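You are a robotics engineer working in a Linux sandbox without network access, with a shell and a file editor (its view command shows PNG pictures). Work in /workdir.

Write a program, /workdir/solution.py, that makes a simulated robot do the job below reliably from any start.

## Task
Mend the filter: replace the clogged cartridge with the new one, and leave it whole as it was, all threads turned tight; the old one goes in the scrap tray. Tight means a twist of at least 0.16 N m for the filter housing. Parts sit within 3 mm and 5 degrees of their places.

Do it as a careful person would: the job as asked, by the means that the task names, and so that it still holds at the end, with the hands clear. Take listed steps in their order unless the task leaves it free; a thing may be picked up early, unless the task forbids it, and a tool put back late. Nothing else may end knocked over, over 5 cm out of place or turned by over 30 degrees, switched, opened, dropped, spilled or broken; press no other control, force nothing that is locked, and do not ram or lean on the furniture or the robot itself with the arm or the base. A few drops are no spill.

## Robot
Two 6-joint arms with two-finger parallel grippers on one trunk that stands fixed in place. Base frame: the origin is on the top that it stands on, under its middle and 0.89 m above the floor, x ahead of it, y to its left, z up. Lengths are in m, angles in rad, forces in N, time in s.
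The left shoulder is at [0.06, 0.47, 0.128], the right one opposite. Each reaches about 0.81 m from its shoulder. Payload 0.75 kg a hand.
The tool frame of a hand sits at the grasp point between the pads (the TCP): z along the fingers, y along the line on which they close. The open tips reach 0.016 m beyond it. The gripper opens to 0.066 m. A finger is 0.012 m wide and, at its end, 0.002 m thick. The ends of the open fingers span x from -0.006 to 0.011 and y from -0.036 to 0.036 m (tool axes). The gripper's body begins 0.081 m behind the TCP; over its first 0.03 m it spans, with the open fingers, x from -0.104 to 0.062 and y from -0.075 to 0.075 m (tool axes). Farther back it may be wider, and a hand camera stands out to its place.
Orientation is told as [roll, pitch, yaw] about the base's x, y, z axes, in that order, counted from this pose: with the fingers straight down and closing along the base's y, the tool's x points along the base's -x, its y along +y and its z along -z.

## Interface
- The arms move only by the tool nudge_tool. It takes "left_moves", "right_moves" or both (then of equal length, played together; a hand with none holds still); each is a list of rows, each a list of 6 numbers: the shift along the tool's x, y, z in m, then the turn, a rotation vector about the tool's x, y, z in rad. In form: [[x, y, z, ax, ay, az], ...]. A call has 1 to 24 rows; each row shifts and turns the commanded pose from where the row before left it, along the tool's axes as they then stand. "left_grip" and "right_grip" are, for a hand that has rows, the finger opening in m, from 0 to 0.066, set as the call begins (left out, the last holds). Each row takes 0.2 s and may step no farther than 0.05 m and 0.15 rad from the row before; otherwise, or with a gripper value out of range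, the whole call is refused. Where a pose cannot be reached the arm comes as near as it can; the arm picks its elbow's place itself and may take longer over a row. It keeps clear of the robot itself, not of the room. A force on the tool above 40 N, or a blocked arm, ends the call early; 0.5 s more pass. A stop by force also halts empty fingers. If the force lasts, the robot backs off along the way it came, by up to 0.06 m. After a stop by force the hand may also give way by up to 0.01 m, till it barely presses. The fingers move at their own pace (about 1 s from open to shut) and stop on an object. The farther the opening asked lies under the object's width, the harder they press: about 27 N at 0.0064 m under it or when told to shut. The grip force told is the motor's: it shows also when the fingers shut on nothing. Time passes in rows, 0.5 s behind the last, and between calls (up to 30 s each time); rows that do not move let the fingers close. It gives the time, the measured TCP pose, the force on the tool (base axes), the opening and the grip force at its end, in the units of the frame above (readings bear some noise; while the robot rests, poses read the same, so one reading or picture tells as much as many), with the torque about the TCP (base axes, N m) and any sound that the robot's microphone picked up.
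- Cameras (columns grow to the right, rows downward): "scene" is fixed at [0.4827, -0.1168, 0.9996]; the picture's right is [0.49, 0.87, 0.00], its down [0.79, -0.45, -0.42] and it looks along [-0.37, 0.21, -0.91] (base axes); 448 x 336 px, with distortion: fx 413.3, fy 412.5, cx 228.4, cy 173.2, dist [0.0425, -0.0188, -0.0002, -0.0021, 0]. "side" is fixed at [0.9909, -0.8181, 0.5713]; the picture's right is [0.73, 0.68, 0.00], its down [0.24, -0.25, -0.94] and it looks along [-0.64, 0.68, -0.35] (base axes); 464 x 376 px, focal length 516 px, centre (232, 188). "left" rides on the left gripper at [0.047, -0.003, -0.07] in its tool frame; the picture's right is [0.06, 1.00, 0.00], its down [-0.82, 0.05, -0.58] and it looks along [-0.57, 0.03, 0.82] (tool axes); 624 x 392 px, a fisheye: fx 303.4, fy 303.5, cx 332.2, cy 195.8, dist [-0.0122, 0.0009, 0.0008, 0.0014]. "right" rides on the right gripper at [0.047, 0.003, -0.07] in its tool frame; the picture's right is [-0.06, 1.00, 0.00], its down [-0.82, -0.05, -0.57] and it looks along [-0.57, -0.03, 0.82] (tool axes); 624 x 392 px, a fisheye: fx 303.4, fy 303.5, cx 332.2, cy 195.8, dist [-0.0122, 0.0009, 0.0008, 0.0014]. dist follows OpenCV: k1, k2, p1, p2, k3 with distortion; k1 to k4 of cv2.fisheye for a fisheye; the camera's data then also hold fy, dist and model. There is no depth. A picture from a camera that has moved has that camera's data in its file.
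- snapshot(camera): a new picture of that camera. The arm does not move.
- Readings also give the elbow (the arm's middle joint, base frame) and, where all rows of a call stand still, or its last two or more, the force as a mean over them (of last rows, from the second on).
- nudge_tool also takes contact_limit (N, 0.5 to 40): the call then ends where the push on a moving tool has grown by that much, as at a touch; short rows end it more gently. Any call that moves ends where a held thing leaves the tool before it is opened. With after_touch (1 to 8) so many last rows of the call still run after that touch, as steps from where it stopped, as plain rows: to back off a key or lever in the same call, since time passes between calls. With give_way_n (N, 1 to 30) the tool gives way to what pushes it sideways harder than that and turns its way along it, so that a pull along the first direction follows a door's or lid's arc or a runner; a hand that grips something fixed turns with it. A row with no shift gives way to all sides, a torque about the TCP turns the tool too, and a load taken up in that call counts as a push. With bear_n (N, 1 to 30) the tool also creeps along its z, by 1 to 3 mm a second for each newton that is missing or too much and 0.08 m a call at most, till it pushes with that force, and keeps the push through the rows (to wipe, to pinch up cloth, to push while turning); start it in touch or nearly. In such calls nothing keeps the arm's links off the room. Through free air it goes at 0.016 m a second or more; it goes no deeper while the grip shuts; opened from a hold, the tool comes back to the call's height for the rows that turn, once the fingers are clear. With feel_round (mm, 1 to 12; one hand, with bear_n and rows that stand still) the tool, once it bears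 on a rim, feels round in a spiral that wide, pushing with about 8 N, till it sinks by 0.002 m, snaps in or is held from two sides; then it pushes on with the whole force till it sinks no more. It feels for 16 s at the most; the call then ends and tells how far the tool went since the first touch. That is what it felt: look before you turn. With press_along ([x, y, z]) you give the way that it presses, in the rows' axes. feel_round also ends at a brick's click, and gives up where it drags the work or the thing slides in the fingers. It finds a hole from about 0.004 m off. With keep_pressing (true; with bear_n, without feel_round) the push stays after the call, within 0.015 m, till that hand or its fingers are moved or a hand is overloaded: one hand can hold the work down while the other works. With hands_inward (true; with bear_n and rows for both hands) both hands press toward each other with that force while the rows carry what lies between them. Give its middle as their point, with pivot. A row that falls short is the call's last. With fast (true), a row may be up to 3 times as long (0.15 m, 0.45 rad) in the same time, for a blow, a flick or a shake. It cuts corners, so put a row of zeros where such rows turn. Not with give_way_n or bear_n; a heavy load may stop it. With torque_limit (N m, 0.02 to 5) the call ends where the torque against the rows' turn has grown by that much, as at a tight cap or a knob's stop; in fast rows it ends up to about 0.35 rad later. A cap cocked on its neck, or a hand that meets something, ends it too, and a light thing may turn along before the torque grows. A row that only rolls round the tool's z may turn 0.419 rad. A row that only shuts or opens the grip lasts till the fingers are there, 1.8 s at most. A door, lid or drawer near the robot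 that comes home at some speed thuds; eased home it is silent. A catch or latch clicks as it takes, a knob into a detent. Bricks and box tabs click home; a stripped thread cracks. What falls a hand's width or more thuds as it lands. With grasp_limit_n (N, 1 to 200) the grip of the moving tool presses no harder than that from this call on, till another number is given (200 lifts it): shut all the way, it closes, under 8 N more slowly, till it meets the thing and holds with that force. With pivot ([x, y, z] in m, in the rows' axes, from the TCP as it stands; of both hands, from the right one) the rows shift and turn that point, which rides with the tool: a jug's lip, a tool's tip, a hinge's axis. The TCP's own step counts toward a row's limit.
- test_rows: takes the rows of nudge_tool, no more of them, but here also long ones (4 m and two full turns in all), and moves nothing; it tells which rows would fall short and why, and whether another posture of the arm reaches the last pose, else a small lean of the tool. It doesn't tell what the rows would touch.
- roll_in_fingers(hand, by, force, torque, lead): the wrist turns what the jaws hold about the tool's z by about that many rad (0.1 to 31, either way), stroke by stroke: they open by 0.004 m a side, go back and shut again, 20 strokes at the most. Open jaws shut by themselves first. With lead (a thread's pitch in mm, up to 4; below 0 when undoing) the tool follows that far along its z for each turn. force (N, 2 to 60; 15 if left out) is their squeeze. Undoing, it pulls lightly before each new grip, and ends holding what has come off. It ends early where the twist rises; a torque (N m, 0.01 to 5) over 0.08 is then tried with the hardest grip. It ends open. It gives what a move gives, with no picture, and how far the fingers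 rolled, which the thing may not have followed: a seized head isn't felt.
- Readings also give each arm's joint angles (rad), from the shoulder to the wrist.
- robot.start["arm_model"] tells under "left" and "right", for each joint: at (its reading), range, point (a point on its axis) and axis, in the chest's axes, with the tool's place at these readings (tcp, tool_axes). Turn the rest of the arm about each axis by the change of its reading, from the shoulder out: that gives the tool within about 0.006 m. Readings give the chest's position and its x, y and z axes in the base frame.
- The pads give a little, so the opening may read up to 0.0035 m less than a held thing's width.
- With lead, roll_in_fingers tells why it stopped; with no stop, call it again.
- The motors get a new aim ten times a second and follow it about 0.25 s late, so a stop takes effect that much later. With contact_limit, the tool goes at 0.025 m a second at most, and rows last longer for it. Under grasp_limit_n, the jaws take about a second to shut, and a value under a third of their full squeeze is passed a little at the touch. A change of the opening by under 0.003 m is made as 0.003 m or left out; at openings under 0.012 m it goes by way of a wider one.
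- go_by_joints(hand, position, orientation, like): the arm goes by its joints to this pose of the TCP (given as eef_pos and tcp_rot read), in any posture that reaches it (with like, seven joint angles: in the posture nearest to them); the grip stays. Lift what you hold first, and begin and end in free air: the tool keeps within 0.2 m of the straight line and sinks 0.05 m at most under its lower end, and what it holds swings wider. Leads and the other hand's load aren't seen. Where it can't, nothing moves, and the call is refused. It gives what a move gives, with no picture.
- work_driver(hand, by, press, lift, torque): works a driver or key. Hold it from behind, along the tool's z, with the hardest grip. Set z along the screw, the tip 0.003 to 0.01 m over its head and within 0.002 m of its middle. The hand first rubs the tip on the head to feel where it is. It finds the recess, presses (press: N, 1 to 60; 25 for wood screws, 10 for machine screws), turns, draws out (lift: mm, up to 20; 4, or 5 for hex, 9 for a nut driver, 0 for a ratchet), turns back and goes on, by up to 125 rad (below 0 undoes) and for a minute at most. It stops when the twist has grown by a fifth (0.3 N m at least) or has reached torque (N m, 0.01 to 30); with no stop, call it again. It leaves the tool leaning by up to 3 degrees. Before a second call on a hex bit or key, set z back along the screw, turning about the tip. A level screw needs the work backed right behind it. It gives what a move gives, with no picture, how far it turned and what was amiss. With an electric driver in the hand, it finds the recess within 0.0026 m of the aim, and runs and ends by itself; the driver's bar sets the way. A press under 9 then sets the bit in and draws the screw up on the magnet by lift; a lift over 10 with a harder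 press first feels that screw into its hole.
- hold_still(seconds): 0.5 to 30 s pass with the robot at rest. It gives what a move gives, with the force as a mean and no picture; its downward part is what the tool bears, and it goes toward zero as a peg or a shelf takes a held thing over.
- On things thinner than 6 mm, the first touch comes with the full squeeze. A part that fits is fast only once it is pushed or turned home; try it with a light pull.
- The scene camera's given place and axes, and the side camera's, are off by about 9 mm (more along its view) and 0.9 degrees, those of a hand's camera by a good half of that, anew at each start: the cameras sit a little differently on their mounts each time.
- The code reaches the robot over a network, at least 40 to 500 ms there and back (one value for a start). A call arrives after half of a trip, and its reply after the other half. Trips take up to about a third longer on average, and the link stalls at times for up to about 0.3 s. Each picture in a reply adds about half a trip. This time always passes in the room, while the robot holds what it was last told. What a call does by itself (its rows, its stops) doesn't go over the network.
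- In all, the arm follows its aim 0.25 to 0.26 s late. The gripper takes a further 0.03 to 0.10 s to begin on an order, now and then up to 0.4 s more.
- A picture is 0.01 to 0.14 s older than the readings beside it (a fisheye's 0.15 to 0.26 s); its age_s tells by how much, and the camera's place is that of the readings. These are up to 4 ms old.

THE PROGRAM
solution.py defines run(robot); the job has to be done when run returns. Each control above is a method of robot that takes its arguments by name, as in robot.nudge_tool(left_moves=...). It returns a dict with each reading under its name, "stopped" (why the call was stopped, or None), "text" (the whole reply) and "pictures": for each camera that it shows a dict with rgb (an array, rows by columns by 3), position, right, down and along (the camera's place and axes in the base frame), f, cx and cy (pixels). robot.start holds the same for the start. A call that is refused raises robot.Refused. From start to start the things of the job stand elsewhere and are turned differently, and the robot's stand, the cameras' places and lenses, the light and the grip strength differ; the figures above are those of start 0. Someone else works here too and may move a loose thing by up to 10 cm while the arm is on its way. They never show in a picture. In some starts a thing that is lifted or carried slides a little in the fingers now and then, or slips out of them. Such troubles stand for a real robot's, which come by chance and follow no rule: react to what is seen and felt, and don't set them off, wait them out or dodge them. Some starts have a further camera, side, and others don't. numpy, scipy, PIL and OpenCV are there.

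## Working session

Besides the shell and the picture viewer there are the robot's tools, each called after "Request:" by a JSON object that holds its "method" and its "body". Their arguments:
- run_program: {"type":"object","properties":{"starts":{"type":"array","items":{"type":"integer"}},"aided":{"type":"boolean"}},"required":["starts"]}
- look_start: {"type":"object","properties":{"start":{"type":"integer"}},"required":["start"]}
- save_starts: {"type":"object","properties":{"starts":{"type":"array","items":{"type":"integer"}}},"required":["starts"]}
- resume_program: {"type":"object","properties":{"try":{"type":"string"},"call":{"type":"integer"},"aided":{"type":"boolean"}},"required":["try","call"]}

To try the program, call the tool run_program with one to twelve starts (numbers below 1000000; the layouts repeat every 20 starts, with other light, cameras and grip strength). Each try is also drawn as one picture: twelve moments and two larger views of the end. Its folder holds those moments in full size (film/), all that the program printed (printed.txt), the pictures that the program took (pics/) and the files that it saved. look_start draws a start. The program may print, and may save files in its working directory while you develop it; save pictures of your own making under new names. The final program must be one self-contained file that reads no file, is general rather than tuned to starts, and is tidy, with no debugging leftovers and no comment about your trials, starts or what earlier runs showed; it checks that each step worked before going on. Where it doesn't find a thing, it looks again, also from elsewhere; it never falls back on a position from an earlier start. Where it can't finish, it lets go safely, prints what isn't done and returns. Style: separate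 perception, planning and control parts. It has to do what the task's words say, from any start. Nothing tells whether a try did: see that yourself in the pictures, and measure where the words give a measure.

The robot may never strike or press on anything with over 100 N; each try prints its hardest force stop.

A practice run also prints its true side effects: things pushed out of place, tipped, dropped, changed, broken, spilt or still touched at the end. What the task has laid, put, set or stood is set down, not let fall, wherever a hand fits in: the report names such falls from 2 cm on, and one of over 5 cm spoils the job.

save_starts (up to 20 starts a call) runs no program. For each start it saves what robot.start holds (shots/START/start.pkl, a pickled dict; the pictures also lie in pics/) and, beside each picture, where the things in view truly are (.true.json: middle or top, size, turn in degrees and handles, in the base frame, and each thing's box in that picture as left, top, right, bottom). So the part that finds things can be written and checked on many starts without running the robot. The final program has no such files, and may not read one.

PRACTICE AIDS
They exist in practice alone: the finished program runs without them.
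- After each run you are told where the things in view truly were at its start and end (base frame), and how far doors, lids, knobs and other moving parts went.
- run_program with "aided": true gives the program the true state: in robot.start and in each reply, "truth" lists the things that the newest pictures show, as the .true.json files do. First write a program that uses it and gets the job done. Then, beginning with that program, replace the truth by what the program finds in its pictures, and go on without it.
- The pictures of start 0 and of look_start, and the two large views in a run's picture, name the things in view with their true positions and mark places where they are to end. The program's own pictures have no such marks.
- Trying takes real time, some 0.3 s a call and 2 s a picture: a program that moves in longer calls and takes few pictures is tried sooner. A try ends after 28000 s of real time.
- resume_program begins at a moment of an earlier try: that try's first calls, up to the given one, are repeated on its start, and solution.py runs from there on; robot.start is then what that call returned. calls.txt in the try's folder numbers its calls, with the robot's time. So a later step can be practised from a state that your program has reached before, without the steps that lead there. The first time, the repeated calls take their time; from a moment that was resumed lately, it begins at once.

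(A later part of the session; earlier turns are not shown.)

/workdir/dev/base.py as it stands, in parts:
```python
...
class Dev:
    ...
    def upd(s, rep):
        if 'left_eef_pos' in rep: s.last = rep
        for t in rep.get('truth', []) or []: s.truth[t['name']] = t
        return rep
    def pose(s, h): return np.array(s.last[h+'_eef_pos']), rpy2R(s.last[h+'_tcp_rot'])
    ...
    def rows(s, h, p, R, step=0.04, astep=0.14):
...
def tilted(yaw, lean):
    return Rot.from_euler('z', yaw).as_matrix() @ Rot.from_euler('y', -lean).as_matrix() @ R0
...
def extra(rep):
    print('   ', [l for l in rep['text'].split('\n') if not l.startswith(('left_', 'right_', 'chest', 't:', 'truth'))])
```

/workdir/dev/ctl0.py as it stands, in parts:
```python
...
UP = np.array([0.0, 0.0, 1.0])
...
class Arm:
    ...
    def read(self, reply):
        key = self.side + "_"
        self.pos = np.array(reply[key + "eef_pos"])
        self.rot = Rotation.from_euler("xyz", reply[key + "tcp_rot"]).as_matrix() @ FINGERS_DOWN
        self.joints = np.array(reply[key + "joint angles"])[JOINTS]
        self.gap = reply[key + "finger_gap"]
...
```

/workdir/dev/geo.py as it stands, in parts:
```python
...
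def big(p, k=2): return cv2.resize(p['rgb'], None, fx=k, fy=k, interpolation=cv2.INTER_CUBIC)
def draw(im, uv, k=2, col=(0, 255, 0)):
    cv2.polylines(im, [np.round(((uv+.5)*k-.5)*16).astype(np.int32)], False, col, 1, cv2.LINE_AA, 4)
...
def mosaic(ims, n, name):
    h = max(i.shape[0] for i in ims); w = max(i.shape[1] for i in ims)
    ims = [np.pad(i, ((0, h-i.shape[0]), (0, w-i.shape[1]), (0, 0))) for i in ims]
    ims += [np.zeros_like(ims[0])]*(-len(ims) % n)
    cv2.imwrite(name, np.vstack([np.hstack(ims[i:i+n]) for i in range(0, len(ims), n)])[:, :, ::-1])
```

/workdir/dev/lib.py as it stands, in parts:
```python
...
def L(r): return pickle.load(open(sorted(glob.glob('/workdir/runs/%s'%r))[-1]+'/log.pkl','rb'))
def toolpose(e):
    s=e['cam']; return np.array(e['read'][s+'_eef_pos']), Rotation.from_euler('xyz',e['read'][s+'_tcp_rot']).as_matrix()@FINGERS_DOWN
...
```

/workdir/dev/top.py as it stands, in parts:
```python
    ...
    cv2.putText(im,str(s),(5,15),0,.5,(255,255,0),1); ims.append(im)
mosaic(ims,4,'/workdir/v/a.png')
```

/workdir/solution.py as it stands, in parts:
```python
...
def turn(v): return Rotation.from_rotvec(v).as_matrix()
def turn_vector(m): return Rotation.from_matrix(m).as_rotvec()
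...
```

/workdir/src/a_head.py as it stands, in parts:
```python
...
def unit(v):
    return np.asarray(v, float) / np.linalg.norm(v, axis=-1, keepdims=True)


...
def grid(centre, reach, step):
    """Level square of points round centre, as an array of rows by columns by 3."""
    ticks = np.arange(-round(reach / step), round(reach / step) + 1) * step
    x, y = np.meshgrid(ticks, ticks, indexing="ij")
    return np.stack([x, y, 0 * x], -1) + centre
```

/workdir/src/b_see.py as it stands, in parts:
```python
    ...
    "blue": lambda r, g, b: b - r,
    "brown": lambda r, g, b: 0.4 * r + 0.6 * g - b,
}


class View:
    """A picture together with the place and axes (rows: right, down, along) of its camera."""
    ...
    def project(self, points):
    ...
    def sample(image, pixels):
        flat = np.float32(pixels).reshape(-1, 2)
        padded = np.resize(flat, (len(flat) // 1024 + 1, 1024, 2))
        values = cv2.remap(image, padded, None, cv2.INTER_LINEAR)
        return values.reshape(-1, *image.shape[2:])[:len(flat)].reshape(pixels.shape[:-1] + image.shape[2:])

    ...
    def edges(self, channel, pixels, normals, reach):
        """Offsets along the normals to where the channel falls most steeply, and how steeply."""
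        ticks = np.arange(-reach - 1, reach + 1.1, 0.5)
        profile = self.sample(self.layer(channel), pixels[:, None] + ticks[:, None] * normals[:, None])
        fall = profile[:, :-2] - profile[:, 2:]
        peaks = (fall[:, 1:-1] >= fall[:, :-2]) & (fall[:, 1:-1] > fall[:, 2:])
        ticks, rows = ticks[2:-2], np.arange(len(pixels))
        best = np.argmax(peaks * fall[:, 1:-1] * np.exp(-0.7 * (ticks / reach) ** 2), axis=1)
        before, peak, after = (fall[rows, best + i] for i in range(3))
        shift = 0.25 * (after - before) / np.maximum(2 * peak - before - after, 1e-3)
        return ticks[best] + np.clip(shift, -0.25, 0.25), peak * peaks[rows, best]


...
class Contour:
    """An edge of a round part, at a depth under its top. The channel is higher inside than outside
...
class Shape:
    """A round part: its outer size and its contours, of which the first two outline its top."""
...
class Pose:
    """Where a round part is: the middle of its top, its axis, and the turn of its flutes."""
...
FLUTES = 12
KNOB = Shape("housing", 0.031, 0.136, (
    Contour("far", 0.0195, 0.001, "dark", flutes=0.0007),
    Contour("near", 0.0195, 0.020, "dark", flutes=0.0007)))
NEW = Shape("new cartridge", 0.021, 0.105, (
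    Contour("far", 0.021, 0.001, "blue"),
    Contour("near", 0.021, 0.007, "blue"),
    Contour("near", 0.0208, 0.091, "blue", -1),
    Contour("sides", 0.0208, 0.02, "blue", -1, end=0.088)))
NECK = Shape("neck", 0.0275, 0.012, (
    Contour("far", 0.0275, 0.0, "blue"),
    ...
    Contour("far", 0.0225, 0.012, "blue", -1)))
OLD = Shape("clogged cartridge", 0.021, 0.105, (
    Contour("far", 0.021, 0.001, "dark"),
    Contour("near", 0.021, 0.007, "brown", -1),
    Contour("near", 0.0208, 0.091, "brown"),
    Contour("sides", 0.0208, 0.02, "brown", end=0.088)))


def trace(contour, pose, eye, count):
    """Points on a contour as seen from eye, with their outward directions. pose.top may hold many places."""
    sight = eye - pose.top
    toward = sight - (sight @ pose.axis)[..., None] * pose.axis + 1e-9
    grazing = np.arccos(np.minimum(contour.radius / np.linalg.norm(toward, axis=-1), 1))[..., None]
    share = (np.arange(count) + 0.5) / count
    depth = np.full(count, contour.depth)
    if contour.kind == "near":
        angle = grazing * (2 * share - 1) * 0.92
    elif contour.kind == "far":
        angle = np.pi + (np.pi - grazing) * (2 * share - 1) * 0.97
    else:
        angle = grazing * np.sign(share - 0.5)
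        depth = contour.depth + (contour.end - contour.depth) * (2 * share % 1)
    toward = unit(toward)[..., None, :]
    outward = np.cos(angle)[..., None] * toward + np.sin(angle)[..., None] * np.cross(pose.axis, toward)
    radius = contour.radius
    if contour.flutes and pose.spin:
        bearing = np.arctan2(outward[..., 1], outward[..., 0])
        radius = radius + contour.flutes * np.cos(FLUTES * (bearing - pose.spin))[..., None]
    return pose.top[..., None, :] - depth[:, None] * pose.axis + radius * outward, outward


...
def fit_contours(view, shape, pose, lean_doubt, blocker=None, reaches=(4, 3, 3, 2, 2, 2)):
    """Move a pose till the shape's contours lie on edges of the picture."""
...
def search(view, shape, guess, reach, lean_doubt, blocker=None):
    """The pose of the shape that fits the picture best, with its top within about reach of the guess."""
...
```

```bash
cd /workdir && python3 - <<'E'
s=open('src/b_see.py').read()
s=s.replace('''    "brown": lambda r, g, b: 0.4 * r + 0.6 * g - b,
}
''','''    "brown": lambda r, g, b: 0.4 * r + 0.6 * g - b,
}
BLEED = {"dark": 0.55, "blue": 0.4, "brown": 0.3}  # pixels by which blur eats into the darker side of an edge
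''')
s=s.replace("return ticks[best] + np.clip(shift, -0.25, 0.25), peak","return ticks[best] + np.clip(shift, -0.25, 0.25) + BLEED[channel], peak")
a=s.index('KNOB = Shape'); b=s.index('NECK = Shape')
s=s[:a]+'''KNOB = Shape("housing", 0.031, 0.136, (
    Contour("far", 0.0195, 0.001, "dark", flutes=0.0006),
    Contour("near", 0.0195, 0.021, "dark", flutes=0.0006)))
NEW = Shape("new cartridge", 0.021, 0.105, (
    Contour("far", 0.0207, 0.001, "blue"),
    Contour("near", 0.0205, 0.0075, "blue"),
    Contour("near", 0.0205, 0.0903, "blue", -1),
    Contour("sides", 0.0205, 0.02, "blue", -1, end=0.088)))
'''+s[b:]
a=s.index('OLD = Shape'); b=s.index('def trace')
s=s[:a]+'''OLD = Shape("clogged cartridge", 0.021, 0.105, (
    Contour("far", 0.0207, 0.001, "dark"),
    Contour("near", 0.0205, 0.0075, "brown", -1),
    Contour("near", 0.0205, 0.0903, "brown"),
    Contour("sides", 0.0205, 0.02, "brown", end=0.088)))


'''+s[b:]
s+='''
FINGER_OUTLINE = np.array([[0.010, 0.007, 0.0012], [0.0072, 0, 0.016], [-0.0032, 0, 0.016], [-0.0062, 0, -0.0036]])


def finger_outlines(gap):
    """Both fingertips as a hand's camera sees them, in tool axes: back, end and inner edge."""
    return np.array([(FINGER_OUTLINE + [0, gap / 2, 0]) * [1, side, 1] for side in (-1, 1)])


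def hide_fingers(view, outlines):
    """Mark the fingers as covering the picture."""
    for back, corner, heel, inner in view.project(outlines):
        side = unit(back - corner) * 600
        polygon = np.int32([corner + side, corner, heel, heel + unit(inner - heel) * 600, corner + side + [0, 600]])
        cv2.fillPoly(view.clear, [polygon], 0)
        cv2.polylines(view.clear, [polygon], False, 0, 7)


def camera_shift(view, gap):
    """How far a hand's camera sits from its given place, by its fingertips, and the share of their edges seen.
    The view is in tool axes."""
    corners = finger_outlines(gap)
    share = np.linspace(0.15, 0.85, 10)[:, None]
    points = corners[:, :-1, None] + share * np.diff(corners, axis=1)[:, :, None]
    normals = unit(np.diff(view.project(corners), axis=1)[..., ::-1] * [1, -1]) * np.array([1, -1])[:, None, None]
    points, normals = points.reshape(-1, 3), np.repeat(normals.reshape(-1, 2), 10, axis=0)
    shifts = (grid(np.zeros(3), 0.012, 0.001) + np.arange(-0.016, 0.017, 0.002)[:, None, None, None] * UP).reshape(-1, 3)
    pixels, layer = view.project(points[::3] - shifts[:, None]), view.layer("dark")
    step = view.sample(layer, pixels - 3 * normals[::3]) - view.sample(layer, pixels + 3 * normals[::3])
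    shift = shifts[np.argmax((step / (np.abs(step) + 25)).sum(-1))]
    for reach in (4, 3, 2):
        pixels = view.project(points - shift)
        offsets, strength = view.edges("dark", pixels, normals, reach)
        found = pixels + offsets[:, None] * normals
        fit = least_squares(lambda s: ((view.project(points - s) - found) * normals).sum(-1) * (strength > 8),
                            shift, loss="cauchy", f_scale=0.7, x_scale=0.001)
        shift = fit.x
    agrees = (np.abs(fit.fun) < 1) & (strength > 8)
    return shift, agrees.reshape(6, -1).mean(-1).min()

'''
open('src/b_see.py','w').write(s)
E
cat >> dev/lib.py <<'E'
def toolview(pic,p,R):
    v=View(pic); return View(pic,R.T@(v.origin-p),v.axes@R)
E
cat > /tmp/t5.py <<'E'
import sys; sys.path.insert(0,'/workdir/dev')
from lib import *
out=[]
for s in (0,2,4,5,7,10,16,18,19):
    l=L('013_start%d'%s); M={}
    for c in ('left','right'):
        r=[]
        for e in l[1:]:
            if e['cam']!=c: continue
            t0=time.time(); sh,q=camera_shift(toolview(e['pic'],*toolpose(e)),e['read'][c+'_finger_gap']); r.append((q,sh))
        print(s,c,' '.join('%s %.1f'%(np.round(sh*1000,1),q) for q,sh in r),'%.2f'%(time.time()-t0))
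        M[c]=max(r,key=lambda x:x[0])[1]
    for i,e in enumerate(l):
        if i==0: continue
        p,R=toolpose(e); v=View(e['pic'],e['pic']['position']+R@M[e['cam']]); hide_fingers(v,p+finger_outlines(e['read'][e['cam']+'_finger_gap'])@R.T)
        sh,n,dz=(KNOB,'filter housing',.068) if e['tag'][0]=='H' else (NEW,'new cartridge',.0525)
        top=np.array(e['truth'][n]['centre'])+[0,0,dz]
        ps=search(v,sh,Pose(top,UP),0.04,0.001 if sh is KNOB else .08); ps=fit_contours(v,sh,ps,.05,reaches=(3,3,2,2))
        out.append(dict(s=s,cam=e['cam'],tag=e['tag'],p=p,R=R,q=R.T@(ps.top-p),a=R.T@ps.axis,top=top,sup=ps.support,joints=e['read'][e['cam']+'_joint angles']))
pickle.dump(out,open('/tmp/obs.pkl','wb'))
for s in (0,2,4,5,7,10,16,18,19):
    o={x['tag']:x for x in out if x['s']==s}; a,b=o['H low'],o['H low90']
    # axis offset d (tool xy): p+R(q+d) equal
    A=(a['R']-b['R'])[:2,:2]; d=np.linalg.solve(A,(b['p']+b['R']@b['q']-a['p']-a['R']@a['q'])[:2])
    print(s,'axis off',np.round(d*1000,1),[ (np.round((x['p']+x['R']@x['q']-x['top'])*1000,1).tolist(),np.round(np.degrees((x['R']@x['a'])[:2]),1).tolist(),round(float(x['sup']),2)) for x in (o['H high'],o['H mid'],a,b)])
E
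python3 /tmp/t5.py
```

```text
0 left [ 0.9 -2.1 -4.5] 0.5 [ 0.6 -2.4 -4.6] 1.0 [ 0.8 -2.5 -4.4] 1.0 [ 0.7 -2.3 -4.9] 1.0 [ 0.3 -2.3 -4. ] 0.8 0.03
0 right [-7.7 12.6 -9.6] 0.0 [-2.2  0.  -5.9] 0.0 [-6.2  3.1  3.2] 0.0 [-5.7  3.2  5.5] 0.0 [-1.4  0.2 -5.7] 0.0 0.03
2 left [-4.  -0.1 -4.7] 0.0 [-4.1  1.  -2.8] 0.3 [-4.3 -0.  -4.5] 0.0 [-4.1 -0.  -4.7] 0.0 [-4.3  0.8 -4. ] 0.9 0.03
2 right [-2.6 -0.9  3.9] 1.0 [-2.5 -0.9  3.9] 1.0 [-2.3 -1.   4.1] 1.0 [-2.4 -0.8  4. ] 1.0 [-2.5 -0.9  3.4] 0.7 0.03
4 left [-5.3 -2.9  3.3] 0.0 [-5.4 -2.6  3.4] 0.0 [-5.3 -2.9  3.1] 0.0 [-5.1 -3.2  3. ] 0.0 [-5.3 -1.9  3. ] 0.1 0.03
4 right [-0.2  2.7 -0. ] 0.0 [ 4.3  0.1 -9.5] 0.0 [-0.7  3.2  1.7] 0.0 [  5.6  -0.7 -12.4] 0.0 [-0.6  3.2  1.6] 0.0 0.03
5 left [-4.3  2.9 -0.7] 1.0 [-4.2  2.6 -0.4] 1.0 [-4.2  3.1 -0.4] 1.0 [-4.3  2.6 -0.5] 1.0 [-3.9  1.8 -0.2] 0.8 0.03
5 right [-2.7  3.9  1.6] 0.6 [-1.1  3.  -1.6] 0.0 [-2.5  4.   1.3] 0.0 [-2.5  3.8  1.5] 0.4 [-2.5  4.2  1.6] 0.6 0.03
7 left [-7.2 10.   9.6] 0.0 [-3.6  7.3  1.8] 0.7 [-3.1  7.5  2.4] 0.5 [-3.7  7.5  1.7] 0.7 [-3.7  7.2  2.3] 0.4 0.03
7 right [-1.4 -1.9 -6.9] 0.0 [-2.  -2.3 -5.3] 0.8 [-1.8 -2.5 -5.5] 0.0 [-1.7 -2.1 -5.4] 0.0 [-3.1 -2.5 -5.1] 0.0 0.03
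10 left [ 3.  -0.7  1.1] 0.0 [ 6.2 -3.2 -4.8] 0.9 [ 6.5 -2.6 -4.6] 0.4 [ 6.1 -3.2 -4.5] 1.0 [ 6.2 -2.9 -4.3] 0.7 0.03
10 right [-0.2 -3.5  3. ] 0.0 [ 1.5 -4.9 -4.8] 0.5 [ 1.6 -5.5 -4.8] 0.0 [ 1.3 -5.3 -4.3] 0.0 [ 0.3 -5.3 -4.1] 0.6 0.03
16 left [-4.8  4.2 -2.3] 0.0 [-5.2  4.1 -2.3] 0.9 [-4.8  3.9 -2.5] 0.9 [-4.9  4.1 -2.4] 0.9 [-5.1  4.1 -2.3] 0.8 0.03
16 right [-10.2   5.7   6.2] 0.0 [-11.3   4.    8.3] 0.2 [-11.2   4.3   8.7] 0.0 [-10.9   4.1   8.5] 0.0 [-11.1   5.1   8.4] 0.0 0.03
18 left [-0.4 -3.3  4.3] 1.0 [-0.6 -3.3  3.9] 1.0 [-0.7 -3.3  4.3] 1.0 [-0.6 -3.4  4.6] 1.0 [-1.6 -4.3  4.8] 0.7 0.03
18 right [-8.8 -1.9  4.5] 0.9 [-8.5 -1.9  4.4] 0.9 [-8.7 -1.6  4.4] 0.9 [-8.7 -0.9  3.4] 0.4 [-8.8 -1.8  4.5] 1.0 0.03
19 left [2.1 0.1 0.8] 0.0 [2.1 0.1 1. ] 0.0 [2.  0.2 0.8] 0.1 [ 2.7 -0.   0.3] 0.1 [2.  0.8 1.3] 0.3 0.03
19 right [ 1.8 -4.2 -1.4] 1.0 [ 1.5 -4.4 -1.3] 1.0 [ 1.6 -4.3 -1.3] 1.0 [ 1.7 -4.2 -1.8] 0.5 [ 1.2 -4.4 -1.2] 0.8 0.03
0 axis off [  7.7 -11.4] [([1.1, 16.7, 5.0], [0.3, -1.0], 0.94), ([1.9, 15.1, 4.7], [0.6, -0.7], 0.88), ([2.6, 13.9, 4.7], [-0.1, -0.9], 0.7), ([-15.0, 12.1, 4.7], [1.5, -0.8], 0.77)]
2 axis off [2.9 0.1] [([7.8, 18.4, 1.4], [0.5, 0.5], 0.65), ([10.4, 13.1, -4.4], [0.6, -2.0], 0.86), ([10.7, 11.6, -4.5], [1.2, -1.5], 0.92), ([8.2, 8.8, -2.8], [-1.1, -1.5], 0.75)]
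4 axis off [ 2.9 -0.3] [([23.9, -8.1, -8.1], [-0.5, 0.6], 0.88), ([18.6, -6.6, -8.1], [0.5, -0.5], 0.83), ([14.1, -5.7, -7.8], [-0.1, 0.3], 0.85), ([12.0, -8.9, -6.0], [-2.7, 0.1], 0.63)]
5 axis off [ 1.1 -1.1] [([2.5, 3.0, 2.2], [0.7, 0.3], 0.8), ([2.3, 2.1, 1.3], [-1.3, -0.2], 0.95), ([2.7, 1.6, 0.5], [-1.1, -0.5], 0.93), ([2.9, -0.4, 0.5], [-0.3, 0.3], 0.87)]
7 axis off [ 2.2 -0.9] [([9.4, 2.9, -8.9], [-0.9, 0.5], 0.99), ([7.9, 3.2, -6.7], [0.6, 1.5], 0.99), ([6.0, 2.9, -6.2], [-0.3, 1.5], 0.99), ([3.3, 4.2, -5.4], [-2.5, 1.0], 0.95)]
10 axis off [ 2.9 -0.5] [([0.7, 1.1, -3.7], [0.2, -0.2], 0.96), ([0.8, 0.9, -2.3], [0.4, 0.7], 1.0), ([1.9, 0.7, -2.7], [1.5, 0.4], 0.86), ([-1.0, 3.1, -2.4], [0.5, 0.4], 0.95)]
16 axis off [0.9 0.3] [([-5.8, -8.5, 0.9], [1.2, 1.2], 0.95), ([-2.5, -7.5, -0.2], [1.6, 2.2], 0.84), ([0.4, -7.2, -1.0], [2.0, 2.1], 0.82), ([0.0, -6.0, -0.8], [2.4, 0.4], 0.85)]
18 axis off [-0.7  1.6] [([4.8, 5.7, 2.0], [0.2, 0.9], 0.65), ([6.6, 3.7, -5.3], [1.2, -1.8], 0.78), ([5.7, 2.9, -4.0], [-1.0, -1.6], 0.82), ([4.7, 4.9, 2.1], [1.9, -0.9], 0.44)]
19 axis off [ 3. -1.] [([-4.4, -2.7, 10.8], [0.2, 0.8], 0.54), ([-3.0, -2.4, 1.4], [0.2, 0.5], 0.9), ([-2.0, -1.7, 0.7], [-1.4, 0.6], 0.77), ([-3.5, -5.5, 0.8], [0.5, 0.2], 0.73)]
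```

```bash
cd /workdir && cat > /tmp/t6.py <<'E'
import sys; sys.path.insert(0,'/workdir/dev')
from lib import *
ims=[]
for s,i in ((4,1),(4,4),(4,2),(2,1),(19,1),(0,1),(16,3),(7,5),(5,4),(10,9)):
    e=L('013_start%d'%s)[i]; v=toolview(e['pic'],*toolpose(e)); g=e['read'][e['cam']+'_finger_gap']
    sh,q=camera_shift(v,g); im=big(e['pic'],2.5); im=np.uint8(255*(im/255)**.7)
    for o in v.project(finger_outlines(g)-sh): draw(im,o,2.5)
    im=im[250:600,330:1300].copy(); cv2.putText(im,f'{s} {i} {q:.1f}',(5,20),0,.7,(255,255,0),2); ims.append(im)
mosaic(ims,2,'/workdir/v/a.png')
E
python3 /tmp/t6.py
```

```text
(no output)
```

View /workdir/v/a.png

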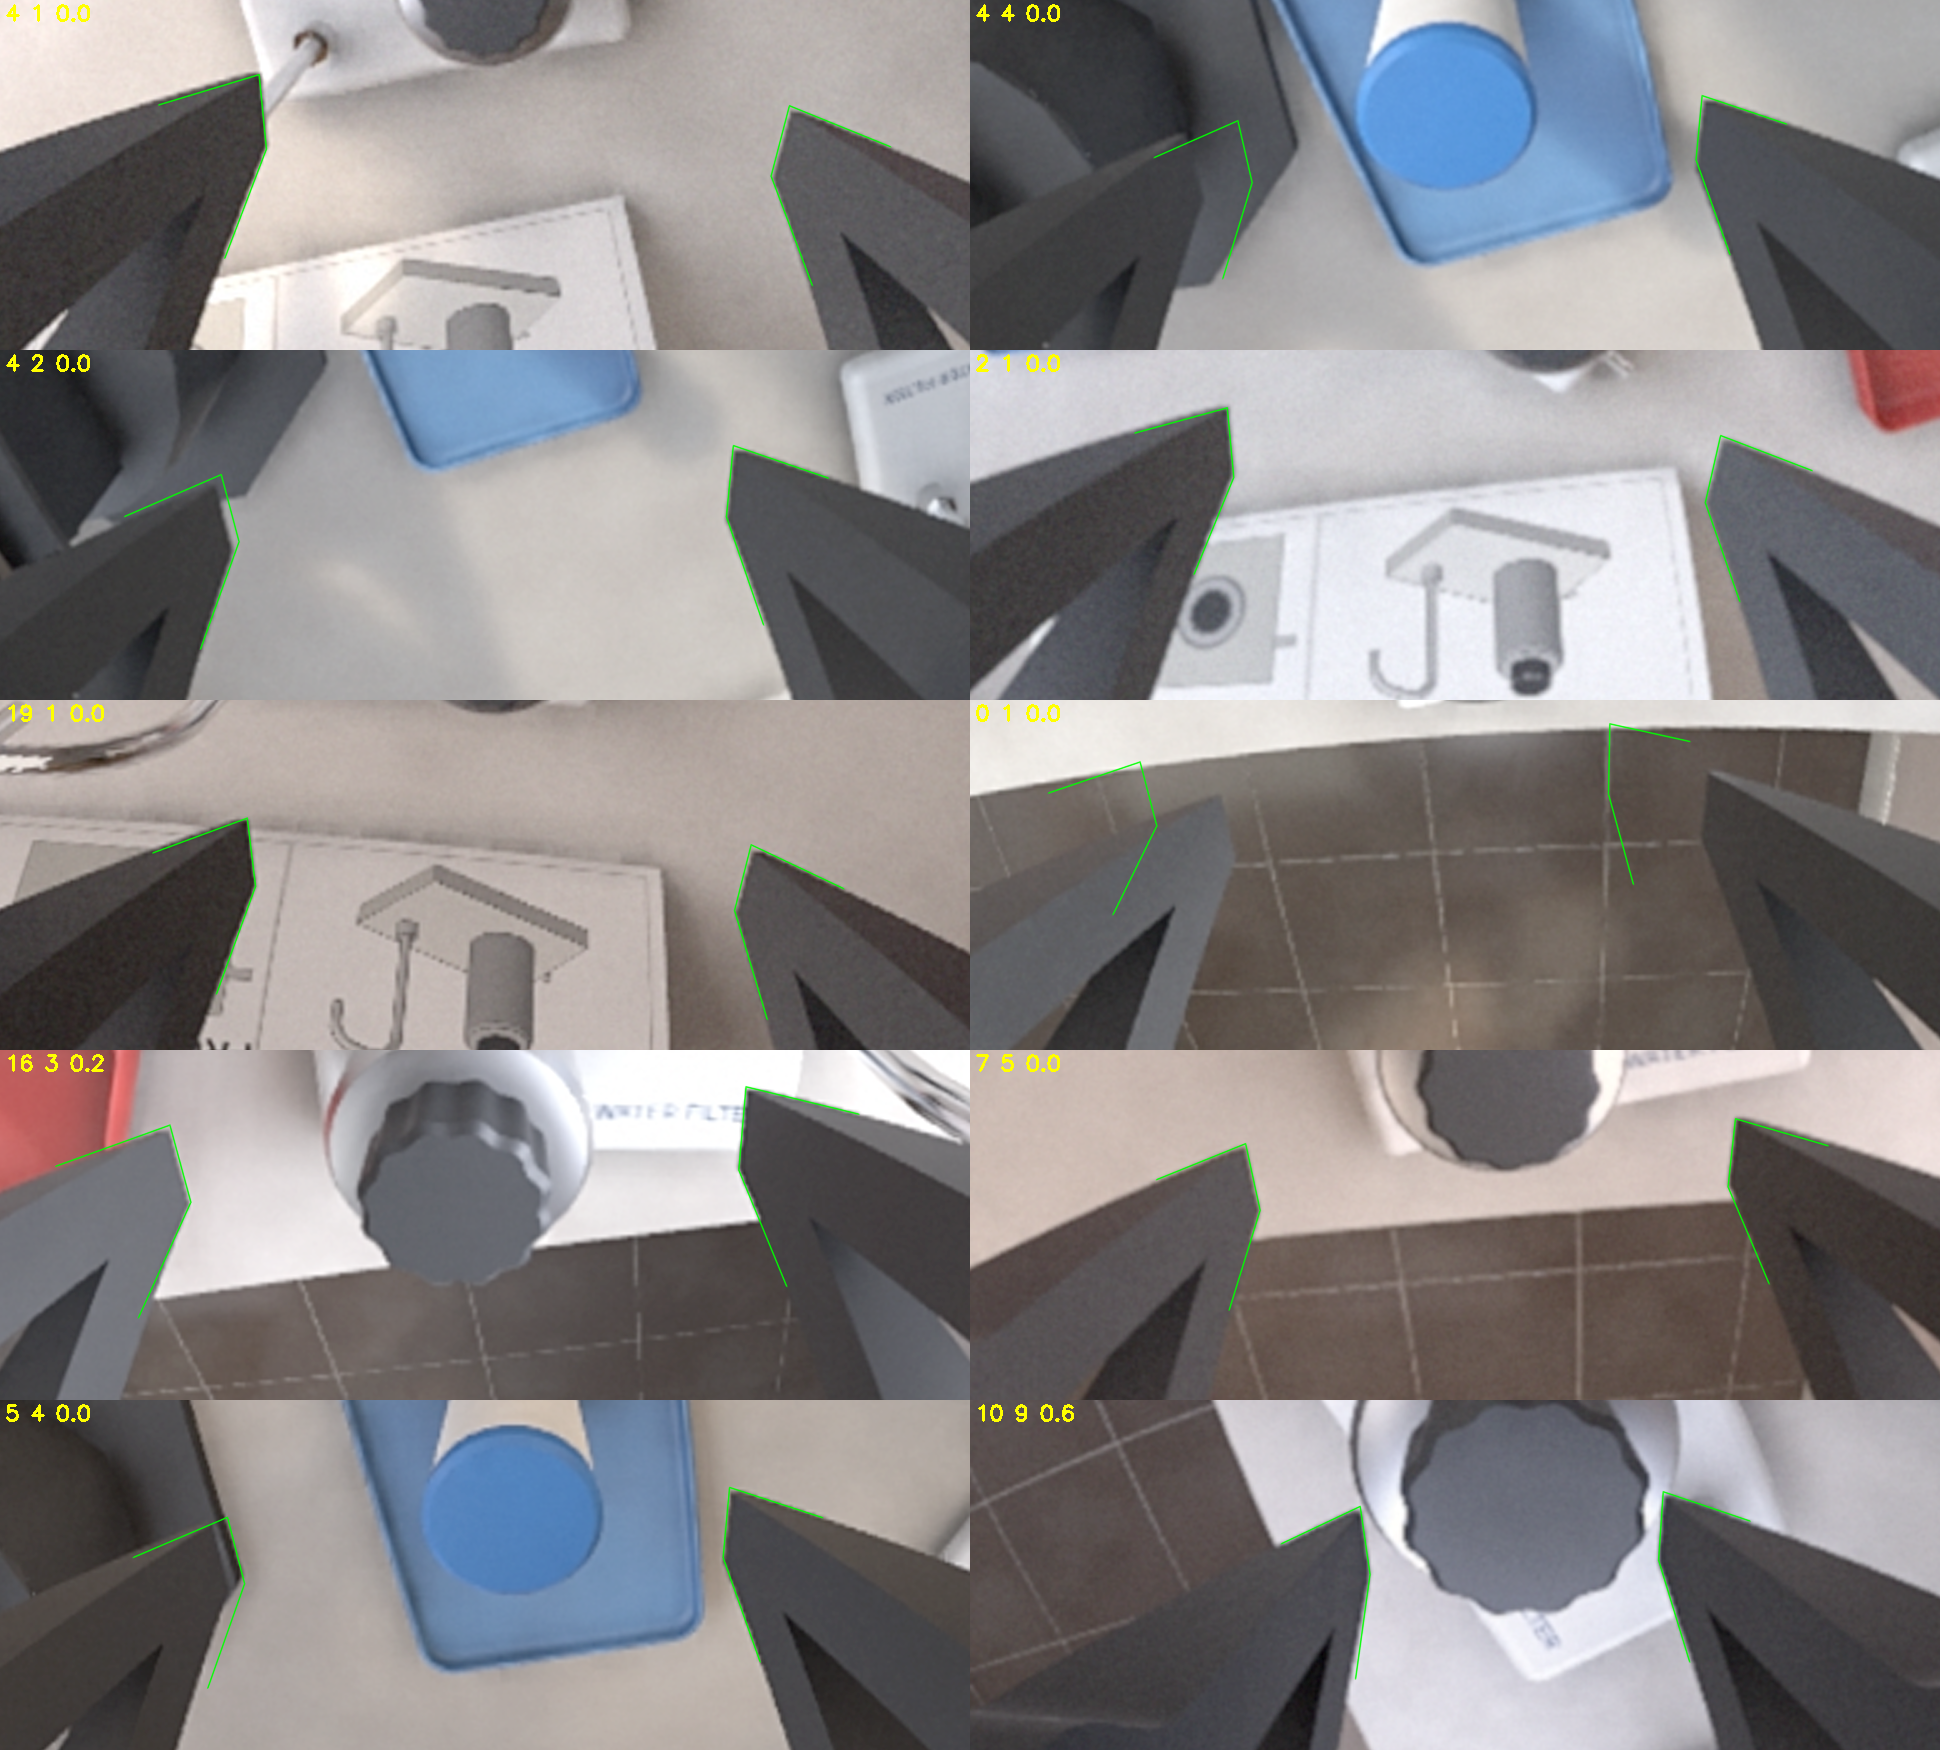

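```bash
cd /workdir && cat > dev/e6.py <<'E'
def run(robot):
    d = Dev(robot); log = []
    def both(pl, pr, rest=0, step=0.04):
        R = tilted(0, 0)
        rl, rr = d.rows('left', np.array(pl), R, step), d.rows('right', np.array(pr), R, step)
        n = max(len(rl), len(rr)) + rest; Z = [[0.]*6]*n
        rep = d.upd(robot.nudge_tool(left_moves=(rl+Z)[:n], right_moves=(rr+Z)[:n]))
        d.cmd['left'] = (np.array(pl), R); d.cmd['right'] = (np.array(pr), R)
        log.append(dict(cmd=dict(d.cmd), rep={k: v for k, v in rep.items() if k != 'pictures'}))
        if len(log) < 3: extra(rep)
    both(d.pose('left')[0]*[1,1,0]+[0,0,.33], d.pose('right')[0]*[1,1,0]+[0,0,.33])
    P = {'left': np.array([0.2, 0.05, 0.33]), 'right': np.array([0.15, -0.28, 0.30])}
    both(P['left'], P['right'])
    def by(x, y, z, rest=0):
        for h in P: P[h] = P[h] + np.array([x, y, z])/1000
        both(P['left'], P['right'], rest)
    for i in range(3): by(0, 0, 0)
    by(0, 0, -40); by(0, 0, 0); by(0, 0, -20, 1); by(0, 0, 0)
    for v in [(0,0,-2)]*3 + [(0,0,2)]*8 + [(0,0,-2)]*8 + [(2,0,0)]*7 + [(-2,0,0)]*7 + [(0,2,0)]*6 + [(0,-2,0)]*6 + [(0,0,10),(0,0,0),(0,0,10),(0,0,-10),(0,0,0),(0,0,-10),(10,0,0),(0,0,0),(-10,0,0),(0,0,0),(0,0,0),(0,0,0)]: by(*v)
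    pickle.dump(log, open('sysid.pkl', 'wb'))
E
cat dev/base.py dev/e6.py > solution.py
python3 - <<'E'
s=open('/workdir/src/b_see.py').read()
a=s.index('def camera_shift')
s=s[:a]+'''def seat_camera(view, gap):
    """The view (in tool axes) from where the fingertips show that the hand's camera really sits,
    and the share of their edges that agree with it."""
    corners = finger_outlines(gap)
    points = corners[:, :-1, None] + np.linspace(0.15, 0.85, 10)[:, None] * np.diff(corners, axis=1)[:, :, None]
    normals = unit(np.diff(view.project(corners), axis=1)[..., ::-1] * [1, -1]) * np.array([1, -1])[:, None, None]
    points, normals = points.reshape(-1, 3), np.repeat(normals.reshape(-1, 2), 10, axis=0)
    shifts = grid(np.zeros(3), 0.014, 0.001) + np.arange(-0.016, 0.017, 0.002)[:, None, None, None] * UP
    pixels, layer = view.project(points[::3] - shifts.reshape(-1, 1, 3)), view.layer("dark")
    step = view.sample(layer, pixels - 3 * normals[::3]) - view.sample(layer, pixels + 3 * normals[::3])
    seat = np.r_[shifts.reshape(-1, 3)[np.argmax((step / (np.abs(step) + 25)).sum(-1))], 0, 0, 0]

    def seen_from(change):
        return view.project((points - view.origin - change[:3]) @ turn(change[3:]) + view.origin)

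    for reach in (5, 3, 2):
        pixels = seen_from(seat)
        offsets, strength = view.edges("dark", pixels, normals, reach)
        found = pixels + offsets[:, None] * normals
        fit = least_squares(lambda s: np.r_[((seen_from(s) - found) * normals).sum(-1) * (strength > 8), s[3:] * [200, 200, 40]],
                            seat, loss="soft_l1", f_scale=0.7, x_scale=0.001)
        seat = fit.x
    agrees = (np.abs(fit.fun[:-3]) < 1.2) & (strength > 8)
    return View(view.picture, view.origin + seat[:3], view.axes @ turn(seat[3:]).T), np.sort(agrees.reshape(6, -1).mean(-1))[:2].mean()

'''
open('/workdir/src/b_see.py','w').write(s)
s=open('/tmp/t5.py').read()
s=s.replace("sh,q=camera_shift(toolview(e['pic'],*toolpose(e)),e['read'][c+'_finger_gap']); r.append((q,sh))","v0=toolview(e['pic'],*toolpose(e)); v1,q=seat_camera(v0,e['read'][c+'_finger_gap']); r.append((q,np.r_[v1.origin-v0.origin,turn_vector(v1.axes.T@v0.axes)],v1))")
s=s.replace("for q,sh in r)","for q,sh,_ in r)").replace("np.round(sh*1000,1)","np.round(sh[[0,1,2,5]]*1000,1).tolist()").replace("key=lambda x:x[0])[1]","key=lambda x:x[0])[2]")
s=s.replace("View(e['pic'],e['pic']['position']+R@M[e['cam']])","View(e['pic'],p+R@M[e['cam']].origin,M[e['cam']].axes@R.T)")
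open('/tmp/t5.py','w').write(s)
E
python3 /tmp/t5.py
```

```text
0 left [1.0, -1.9, -4.5, 1.7] 0.8 [0.7, -2.1, -4.6, 2.9] 1.0 [0.9, -2.4, -4.4, 0.2] 1.0 [0.8, -2.1, -4.9, 1.9] 1.0 [0.2, -2.3, -4.0, -0.4] 0.9 0.04
0 right [-12.2, 14.6, 1.7, 3.2] 0.0 [-2.5, -0.3, -5.9, -8.9] 0.4 [-6.3, 3.4, 3.7, 5.1] 0.1 [-6.1, 4.3, 5.0, 17.1] 0.4 [-0.5, 1.6, -6.1, 35.6] 0.2 0.04
2 left [-4.1, -0.6, -4.7, -9.0] 1.0 [-4.2, 0.5, -2.9, -7.6] 1.0 [-4.4, -0.6, -4.7, -10.7] 1.0 [-4.2, -0.6, -4.9, -10.6] 1.0 [-4.3, 0.3, -4.1, -9.1] 1.0 0.04
2 right [-2.5, -0.9, 3.9, 0.6] 1.0 [-2.4, -0.9, 3.9, 1.1] 1.0 [-2.2, -1.1, 4.1, -1.6] 1.0 [-2.3, -0.8, 4.0, 1.9] 1.0 [-2.5, -0.9, 3.4, -0.8] 0.9 0.04
4 left [-5.5, -3.4, 3.1, -11.8] 1.0 [-5.6, -3.0, 3.3, -11.0] 1.0 [-5.5, -3.2, 2.9, -10.6] 1.0 [-5.3, -3.7, 2.8, -12.0] 1.0 [-5.4, -2.4, 3.2, -13.3] 0.9 0.05
4 right [-0.5, 3.1, 1.1, 10.9] 0.8 [5.3, -2.7, -14.2, -33.2] 0.0 [-0.2, 4.3, 1.9, 22.0] 0.7 [4.8, -1.6, -12.2, -22.8] 0.1 [-0.6, 3.7, 1.8, 14.5] 0.4 0.04
5 left [-4.3, 2.8, -0.7, -2.4] 1.0 [-4.2, 2.6, -0.4, -1.4] 1.0 [-4.2, 3.0, -0.4, -2.1] 1.0 [-4.2, 2.5, -0.5, -2.5] 1.0 [-4.0, 1.8, -0.2, -1.8] 1.0 0.04
5 right [-2.6, 3.9, 1.6, 2.7] 0.8 [-0.9, 3.6, -1.5, 8.2] 0.3 [-2.4, 5.0, 1.6, 16.3] 0.7 [-2.4, 3.8, 1.5, 4.2] 0.7 [-2.6, 4.4, 1.6, 6.4] 0.9 0.04
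7 left [-7.4, 8.8, 9.8, -3.7] 0.2 [-3.6, 7.2, 1.8, 4.1] 0.9 [-3.2, 7.6, 2.3, 5.7] 0.8 [-3.7, 7.4, 1.9, 4.9] 0.9 [-3.7, 7.3, 2.5, 6.3] 0.8 0.04
7 right [-1.5, -1.4, -6.7, 8.3] 0.1 [-2.0, -1.9, -5.3, 7.8] 1.0 [-1.9, -1.8, -5.6, 10.0] 0.6 [-1.8, -1.5, -5.4, 10.1] 0.9 [-3.0, -2.0, -5.0, 12.2] 0.9 0.04
10 left [2.9, -1.1, 0.9, -5.4] 0.1 [6.2, -2.8, -4.8, 5.9] 0.9 [6.5, -2.0, -4.6, 7.1] 0.7 [6.1, -2.8, -4.5, 5.4] 1.0 [6.2, -2.6, -4.3, 2.7] 0.9 0.03
10 right [-0.5, -1.6, 5.1, 34.7] 0.0 [1.5, -4.9, -4.8, -2.7] 0.6 [1.6, -5.5, -4.8, 1.0] 0.2 [1.3, -5.2, -4.3, -2.2] 0.5 [0.3, -5.2, -4.0, -0.4] 0.9 0.04
16 left [-4.9, 4.4, -2.3, 2.1] 0.4 [-5.1, 4.1, -2.3, 1.8] 1.0 [-4.8, 3.8, -2.4, 0.9] 1.0 [-4.9, 4.1, -2.3, 2.7] 1.0 [-5.1, 4.0, -2.2, 0.3] 0.9 0.04
16 right [-4.0, 15.6, -11.8, 7.8] 0.1 [-11.1, 4.0, 8.2, 4.8] 0.6 [-11.4, 4.6, 8.7, 7.6] 0.1 [-11.0, 4.3, 8.4, 6.2] 0.4 [-10.9, 4.4, 8.4, 7.8] 0.2 0.04
18 left [-0.3, -3.0, 4.2, 3.1] 1.0 [-0.5, -3.0, 3.9, 2.7] 1.0 [-0.6, -3.0, 4.3, 2.7] 1.0 [-0.5, -3.1, 4.6, 2.0] 1.0 [-1.6, -4.1, 4.8, 2.2] 0.9 0.03
18 right [-8.8, -1.7, 4.5, 3.1] 1.0 [-8.5, -1.7, 4.4, 4.6] 1.0 [-8.6, -1.5, 4.4, 2.5] 1.0 [-8.3, -1.7, 1.6, 1.5] 0.3 [-8.9, -1.5, 4.4, 4.2] 1.0 0.04
19 left [2.0, -0.5, 0.8, -9.8] 1.0 [1.9, -0.5, 1.0, -10.3] 1.0 [1.8, -0.2, 0.7, -9.0] 1.0 [2.5, -0.5, 0.3, -9.2] 1.0 [2.1, 0.1, 0.9, -11.4] 0.8 0.04
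19 right [1.9, -3.8, -1.4, 5.1] 1.0 [1.5, -4.1, -1.2, 3.2] 1.0 [1.6, -3.8, -1.3, 6.0] 1.0 [1.8, -3.7, -1.7, 5.6] 0.6 [1.2, -4.0, -1.2, 5.8] 0.9 0.04
0 axis off [2.  0.4] [([-3.6, 3.4, 1.0], [0.4, -1.0], 0.94), ([-3.3, 2.6, 0.8], [0.6, -0.5], 0.88), ([-2.6, 1.6, 0.8], [-0.0, -0.8], 0.71), ([-3.8, 3.9, 0.1], [0.2, -0.1], 0.42)]
2 axis off [2.  0.6] [([7.3, 17.2, 1.8], [0.0, 0.1], 0.61), ([10.0, 12.1, -3.6], [0.4, -1.9], 0.85), ([10.3, 10.7, -3.5], [1.0, -1.7], 0.94), ([8.0, 9.3, -2.2], [-1.5, -1.3], 0.73)]
4 axis off [2.1 0.8] [([24.3, -9.2, -8.3], [-0.4, 0.8], 0.88), ([18.9, -7.6, -8.2], [0.6, -0.4], 0.82), ([14.1, -7.2, -7.5], [-0.4, 0.1], 0.8), ([11.6, -8.5, -5.9], [-3.2, 0.3], 0.65)]
5 axis off [1.4 0.1] [([2.5, 2.9, 2.2], [0.5, 0.3], 0.8), ([2.2, 2.2, 1.0], [-1.2, -0.2], 0.95), ([2.8, 1.3, 0.2], [-0.7, -0.5], 0.93), ([1.5, -0.0, 0.5], [-0.2, 0.1], 0.88)]
7 axis off [ 2.2 -0.2] [([8.6, 3.9, -8.1], [-0.6, 0.4], 0.99), ([7.9, 2.9, -6.6], [0.5, 1.6], 0.99), ([5.7, 3.1, -6.1], [-0.3, 1.4], 0.99), ([3.7, 5.0, -5.3], [-2.3, 1.5], 0.94)]
10 axis off [ 2.6 -0.3] [([-0.9, -1.1, -3.1], [0.4, 0.1], 0.95), ([0.0, 0.6, -2.5], [0.4, 0.5], 1.0), ([1.4, 0.7, -3.0], [1.6, 0.4], 0.84), ([-1.0, 3.0, -2.5], [0.4, 0.0], 0.94)]
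16 axis off [ 1.  -0.2] [([-5.6, -8.0, 0.6], [1.2, 1.0], 0.96), ([-2.5, -7.1, -0.5], [1.7, 2.0], 0.82), ([-0.1, -7.1, -1.0], [1.7, 1.9], 0.84), ([-1.1, -6.3, -0.9], [2.5, 0.4], 0.84)]
18 axis off [ 2.  -0.1] [([5.0, 5.4, 1.5], [0.2, 0.8], 0.63), ([7.0, 3.6, -5.4], [1.3, -1.7], 0.78), ([5.8, 2.7, -4.2], [-1.0, -1.6], 0.83), ([4.3, 0.6, -4.1], [0.0, 0.0], 0.65)]
19 axis off [ 2.1 -0.5] [([-4.0, -3.8, 11.1], [1.4, 1.0], 0.61), ([-2.7, -3.1, 2.0], [0.2, 0.5], 0.9), ([-2.5, -2.6, 1.9], [-1.3, 0.6], 0.71), ([-3.7, -5.0, 1.7], [0.3, 0.7], 0.7)]
```

Request:
{"method": "run_program", "body": {"starts": [17,3,1,16], "aided": true}}

```text
start 17: the program ran to its end; ended at 54 s after 66 calls; force stops 0; side effects: none; picture: runs/014_start17/film.png
truly, at the start (base frame, m): water filter base middle [0.149, -0.063, 0.098], turned -80.0 degrees; new cartridge middle [0.144, -0.287, 0.057], turned -109.0 degrees; filter housing middle [0.142, -0.018, 0.093], turned -80.0 degrees; scrap top [0.156, 0.191, 0.004], turned -77.0 degrees; water filter leaflet middle [0.445, -0.166, 0.133], turned -87.0 degrees; blue saucer tray middle [0.18, -0.299, 0.006], turned -109.0 degrees; scrap tray middle [0.156, 0.191, 0.015], turned -77.0 degrees
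truly, at the end (base frame, m): water filter base middle [0.149, -0.063, 0.098], turned -80.0 degrees; new cartridge middle [0.144, -0.287, 0.057], turned -109.0 degrees; filter housing middle [0.142, -0.018, 0.093], turned -80.0 degrees; scrap top [0.156, 0.191, 0.004], turned -77.0 degrees; blue saucer tray middle [0.18, -0.299, 0.006], turned -109.0 degrees; scrap tray middle [0.156, 0.191, 0.015], turned -77.0 degrees; water filter leaflet middle [0.445, -0.166, 0.133], turned -87.0 degrees
    ['left hand out of reach, approached as far as the arm can: row 1 (row 1: joint 5 at its end (1 is at the shoulder); short by 0.012 m and 0.0 rad)', "left joints allow a turn about the tool's z of: [4.014, -2.094]", "right joints allow a turn about the tool's z of: [2.269, -3.665]"]
    ["left joints allow a turn about the tool's z of: [4.189, -1.745]", "right joints allow a turn about the tool's z of: [1.92, -4.189]"]

start 3: the program ran to its end; ended at 57 s after 66 calls; force stops 0; side effects: none; picture: runs/014_start3/film.png
truly, at the start (base frame, m): water filter base middle [0.266, -0.043, 0.098], turned -78.0 degrees; new cartridge middle [0.08, -0.284, 0.057], turned -119.0 degrees; filter housing middle [0.257, 0.002, 0.093], turned -78.0 degrees; scrap top [0.081, 0.223, 0.004], turned -70.0 degrees; water filter leaflet middle [0.494, -0.124, 0.133], turned -94.0 degrees; blue saucer tray middle [0.113, -0.303, 0.006], turned -119.0 degrees; scrap tray middle [0.081, 0.223, 0.015], turned -70.0 degrees
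truly, at the end (base frame, m): water filter base middle [0.266, -0.043, 0.098], turned -78.0 degrees; new cartridge middle [0.08, -0.284, 0.057], turned -119.0 degrees; filter housing middle [0.257, 0.002, 0.093], turned -78.0 degrees; scrap top [0.081, 0.223, 0.004], turned -70.0 degrees; blue saucer tray middle [0.113, -0.303, 0.006], turned -119.0 degrees; scrap tray middle [0.081, 0.223, 0.015], turned -70.0 degrees; water filter leaflet middle [0.494, -0.124, 0.133], turned -94.0 degrees
    ['left hand out of reach, approached as far as the arm can: row 3 (row 3: joint 5 at its end (1 is at the shoulder); short by 0.02 m and 0.0 rad)', "left joints allow a turn about the tool's z of: [3.84, -2.094]", "right joints allow a turn about the tool's z of: [2.269, -3.665]"]
    ["left joints allow a turn about the tool's z of: [4.189, -1.745]", "right joints allow a turn about the tool's z of: [1.92, -4.189]"]

start 1: the program ran to its end; ended at 53 s after 66 calls; force stops 0; side effects: none; picture: runs/014_start1/film.png
truly, at the start (base frame, m): water filter base middle [0.148, -0.011, 0.098], turned -77.0 degrees; new cartridge middle [0.042, -0.251, 0.057], turned -97.0 degrees; filter housing middle [0.138, 0.034, 0.093], turned -77.0 degrees; scrap top [0.121, 0.268, 0.004], turned -68.0 degrees; water filter leaflet middle [0.368, -0.096, 0.133], turned -93.0 degrees; scrap tray middle [0.121, 0.268, 0.015], turned -68.0 degrees; blue saucer tray middle [0.079, -0.255, 0.006], turned -97.0 degrees
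truly, at the end (base frame, m): water filter base middle [0.148, -0.011, 0.098], turned -77.0 degrees; new cartridge middle [0.042, -0.251, 0.057], turned -97.0 degrees; filter housing middle [0.138, 0.034, 0.093], turned -77.0 degrees; scrap top [0.121, 0.268, 0.004], turned -68.0 degrees; blue saucer tray middle [0.079, -0.255, 0.006], turned -97.0 degrees; water filter leaflet middle [0.368, -0.096, 0.133], turned -93.0 degrees; scrap tray middle [0.121, 0.268, 0.015], turned -68.0 degrees
    ['right hand out of reach, approached as far as the arm can: row 3 (row 3: joint 5 at its end (1 is at the shoulder); short by 0.014 m and 0.0 rad)', "left joints allow a turn about the tool's z of: [3.665, -2.269]", "right joints allow a turn about the tool's z of: [2.094, -3.84]"]
    ["left joints allow a turn about the tool's z of: [4.189, -1.745]", "right joints allow a turn about the tool's z of: [1.92, -4.189]"]

start 16: the program ran to its end; ended at 54 s after 66 calls; force stops 0; side effects: none; picture: runs/014_start16/film.png
truly, at the start (base frame, m): water filter base middle [0.184, 0.012, 0.098], turned 82.0 degrees; new cartridge middle [0.16, 0.316, 0.057], turned 123.0 degrees; filter housing middle [0.178, -0.033, 0.093], turned 82.0 degrees; scrap top [0.168, -0.267, 0.004], turned 59.0 degrees; scrap tray middle [0.168, -0.267, 0.015], turned 59.0 degrees; blue saucer tray middle [0.128, 0.295, 0.006], turned 123.0 degrees
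truly, at the end (base frame, m): water filter base middle [0.184, 0.012, 0.098], turned 82.0 degrees; new cartridge middle [0.16, 0.316, 0.057], turned 123.0 degrees; filter housing middle [0.178, -0.033, 0.093], turned 82.0 degrees; scrap top [0.168, -0.267, 0.004], turned 59.0 degrees; scrap tray middle [0.168, -0.267, 0.015], turned 59.0 degrees; blue saucer tray middle [0.128, 0.295, 0.006], turned 123.0 degrees; water filter leaflet middle [-0.193, -0.032, 0.133], turned 84.0 degrees
    ['left hand out of reach, approached as far as the arm can: row 3 (row 3: joint 5 at its end (1 is at the shoulder); short by 0.006 m and 0.0 rad)', "left joints allow a turn about the tool's z of: [3.84, -2.094]", "right joints allow a turn about the tool's z of: [2.094, -3.84]"]
    ["left joints allow a turn about the tool's z of: [4.189, -1.745]", "right joints allow a turn about the tool's z of: [1.92, -4.189]"]
```

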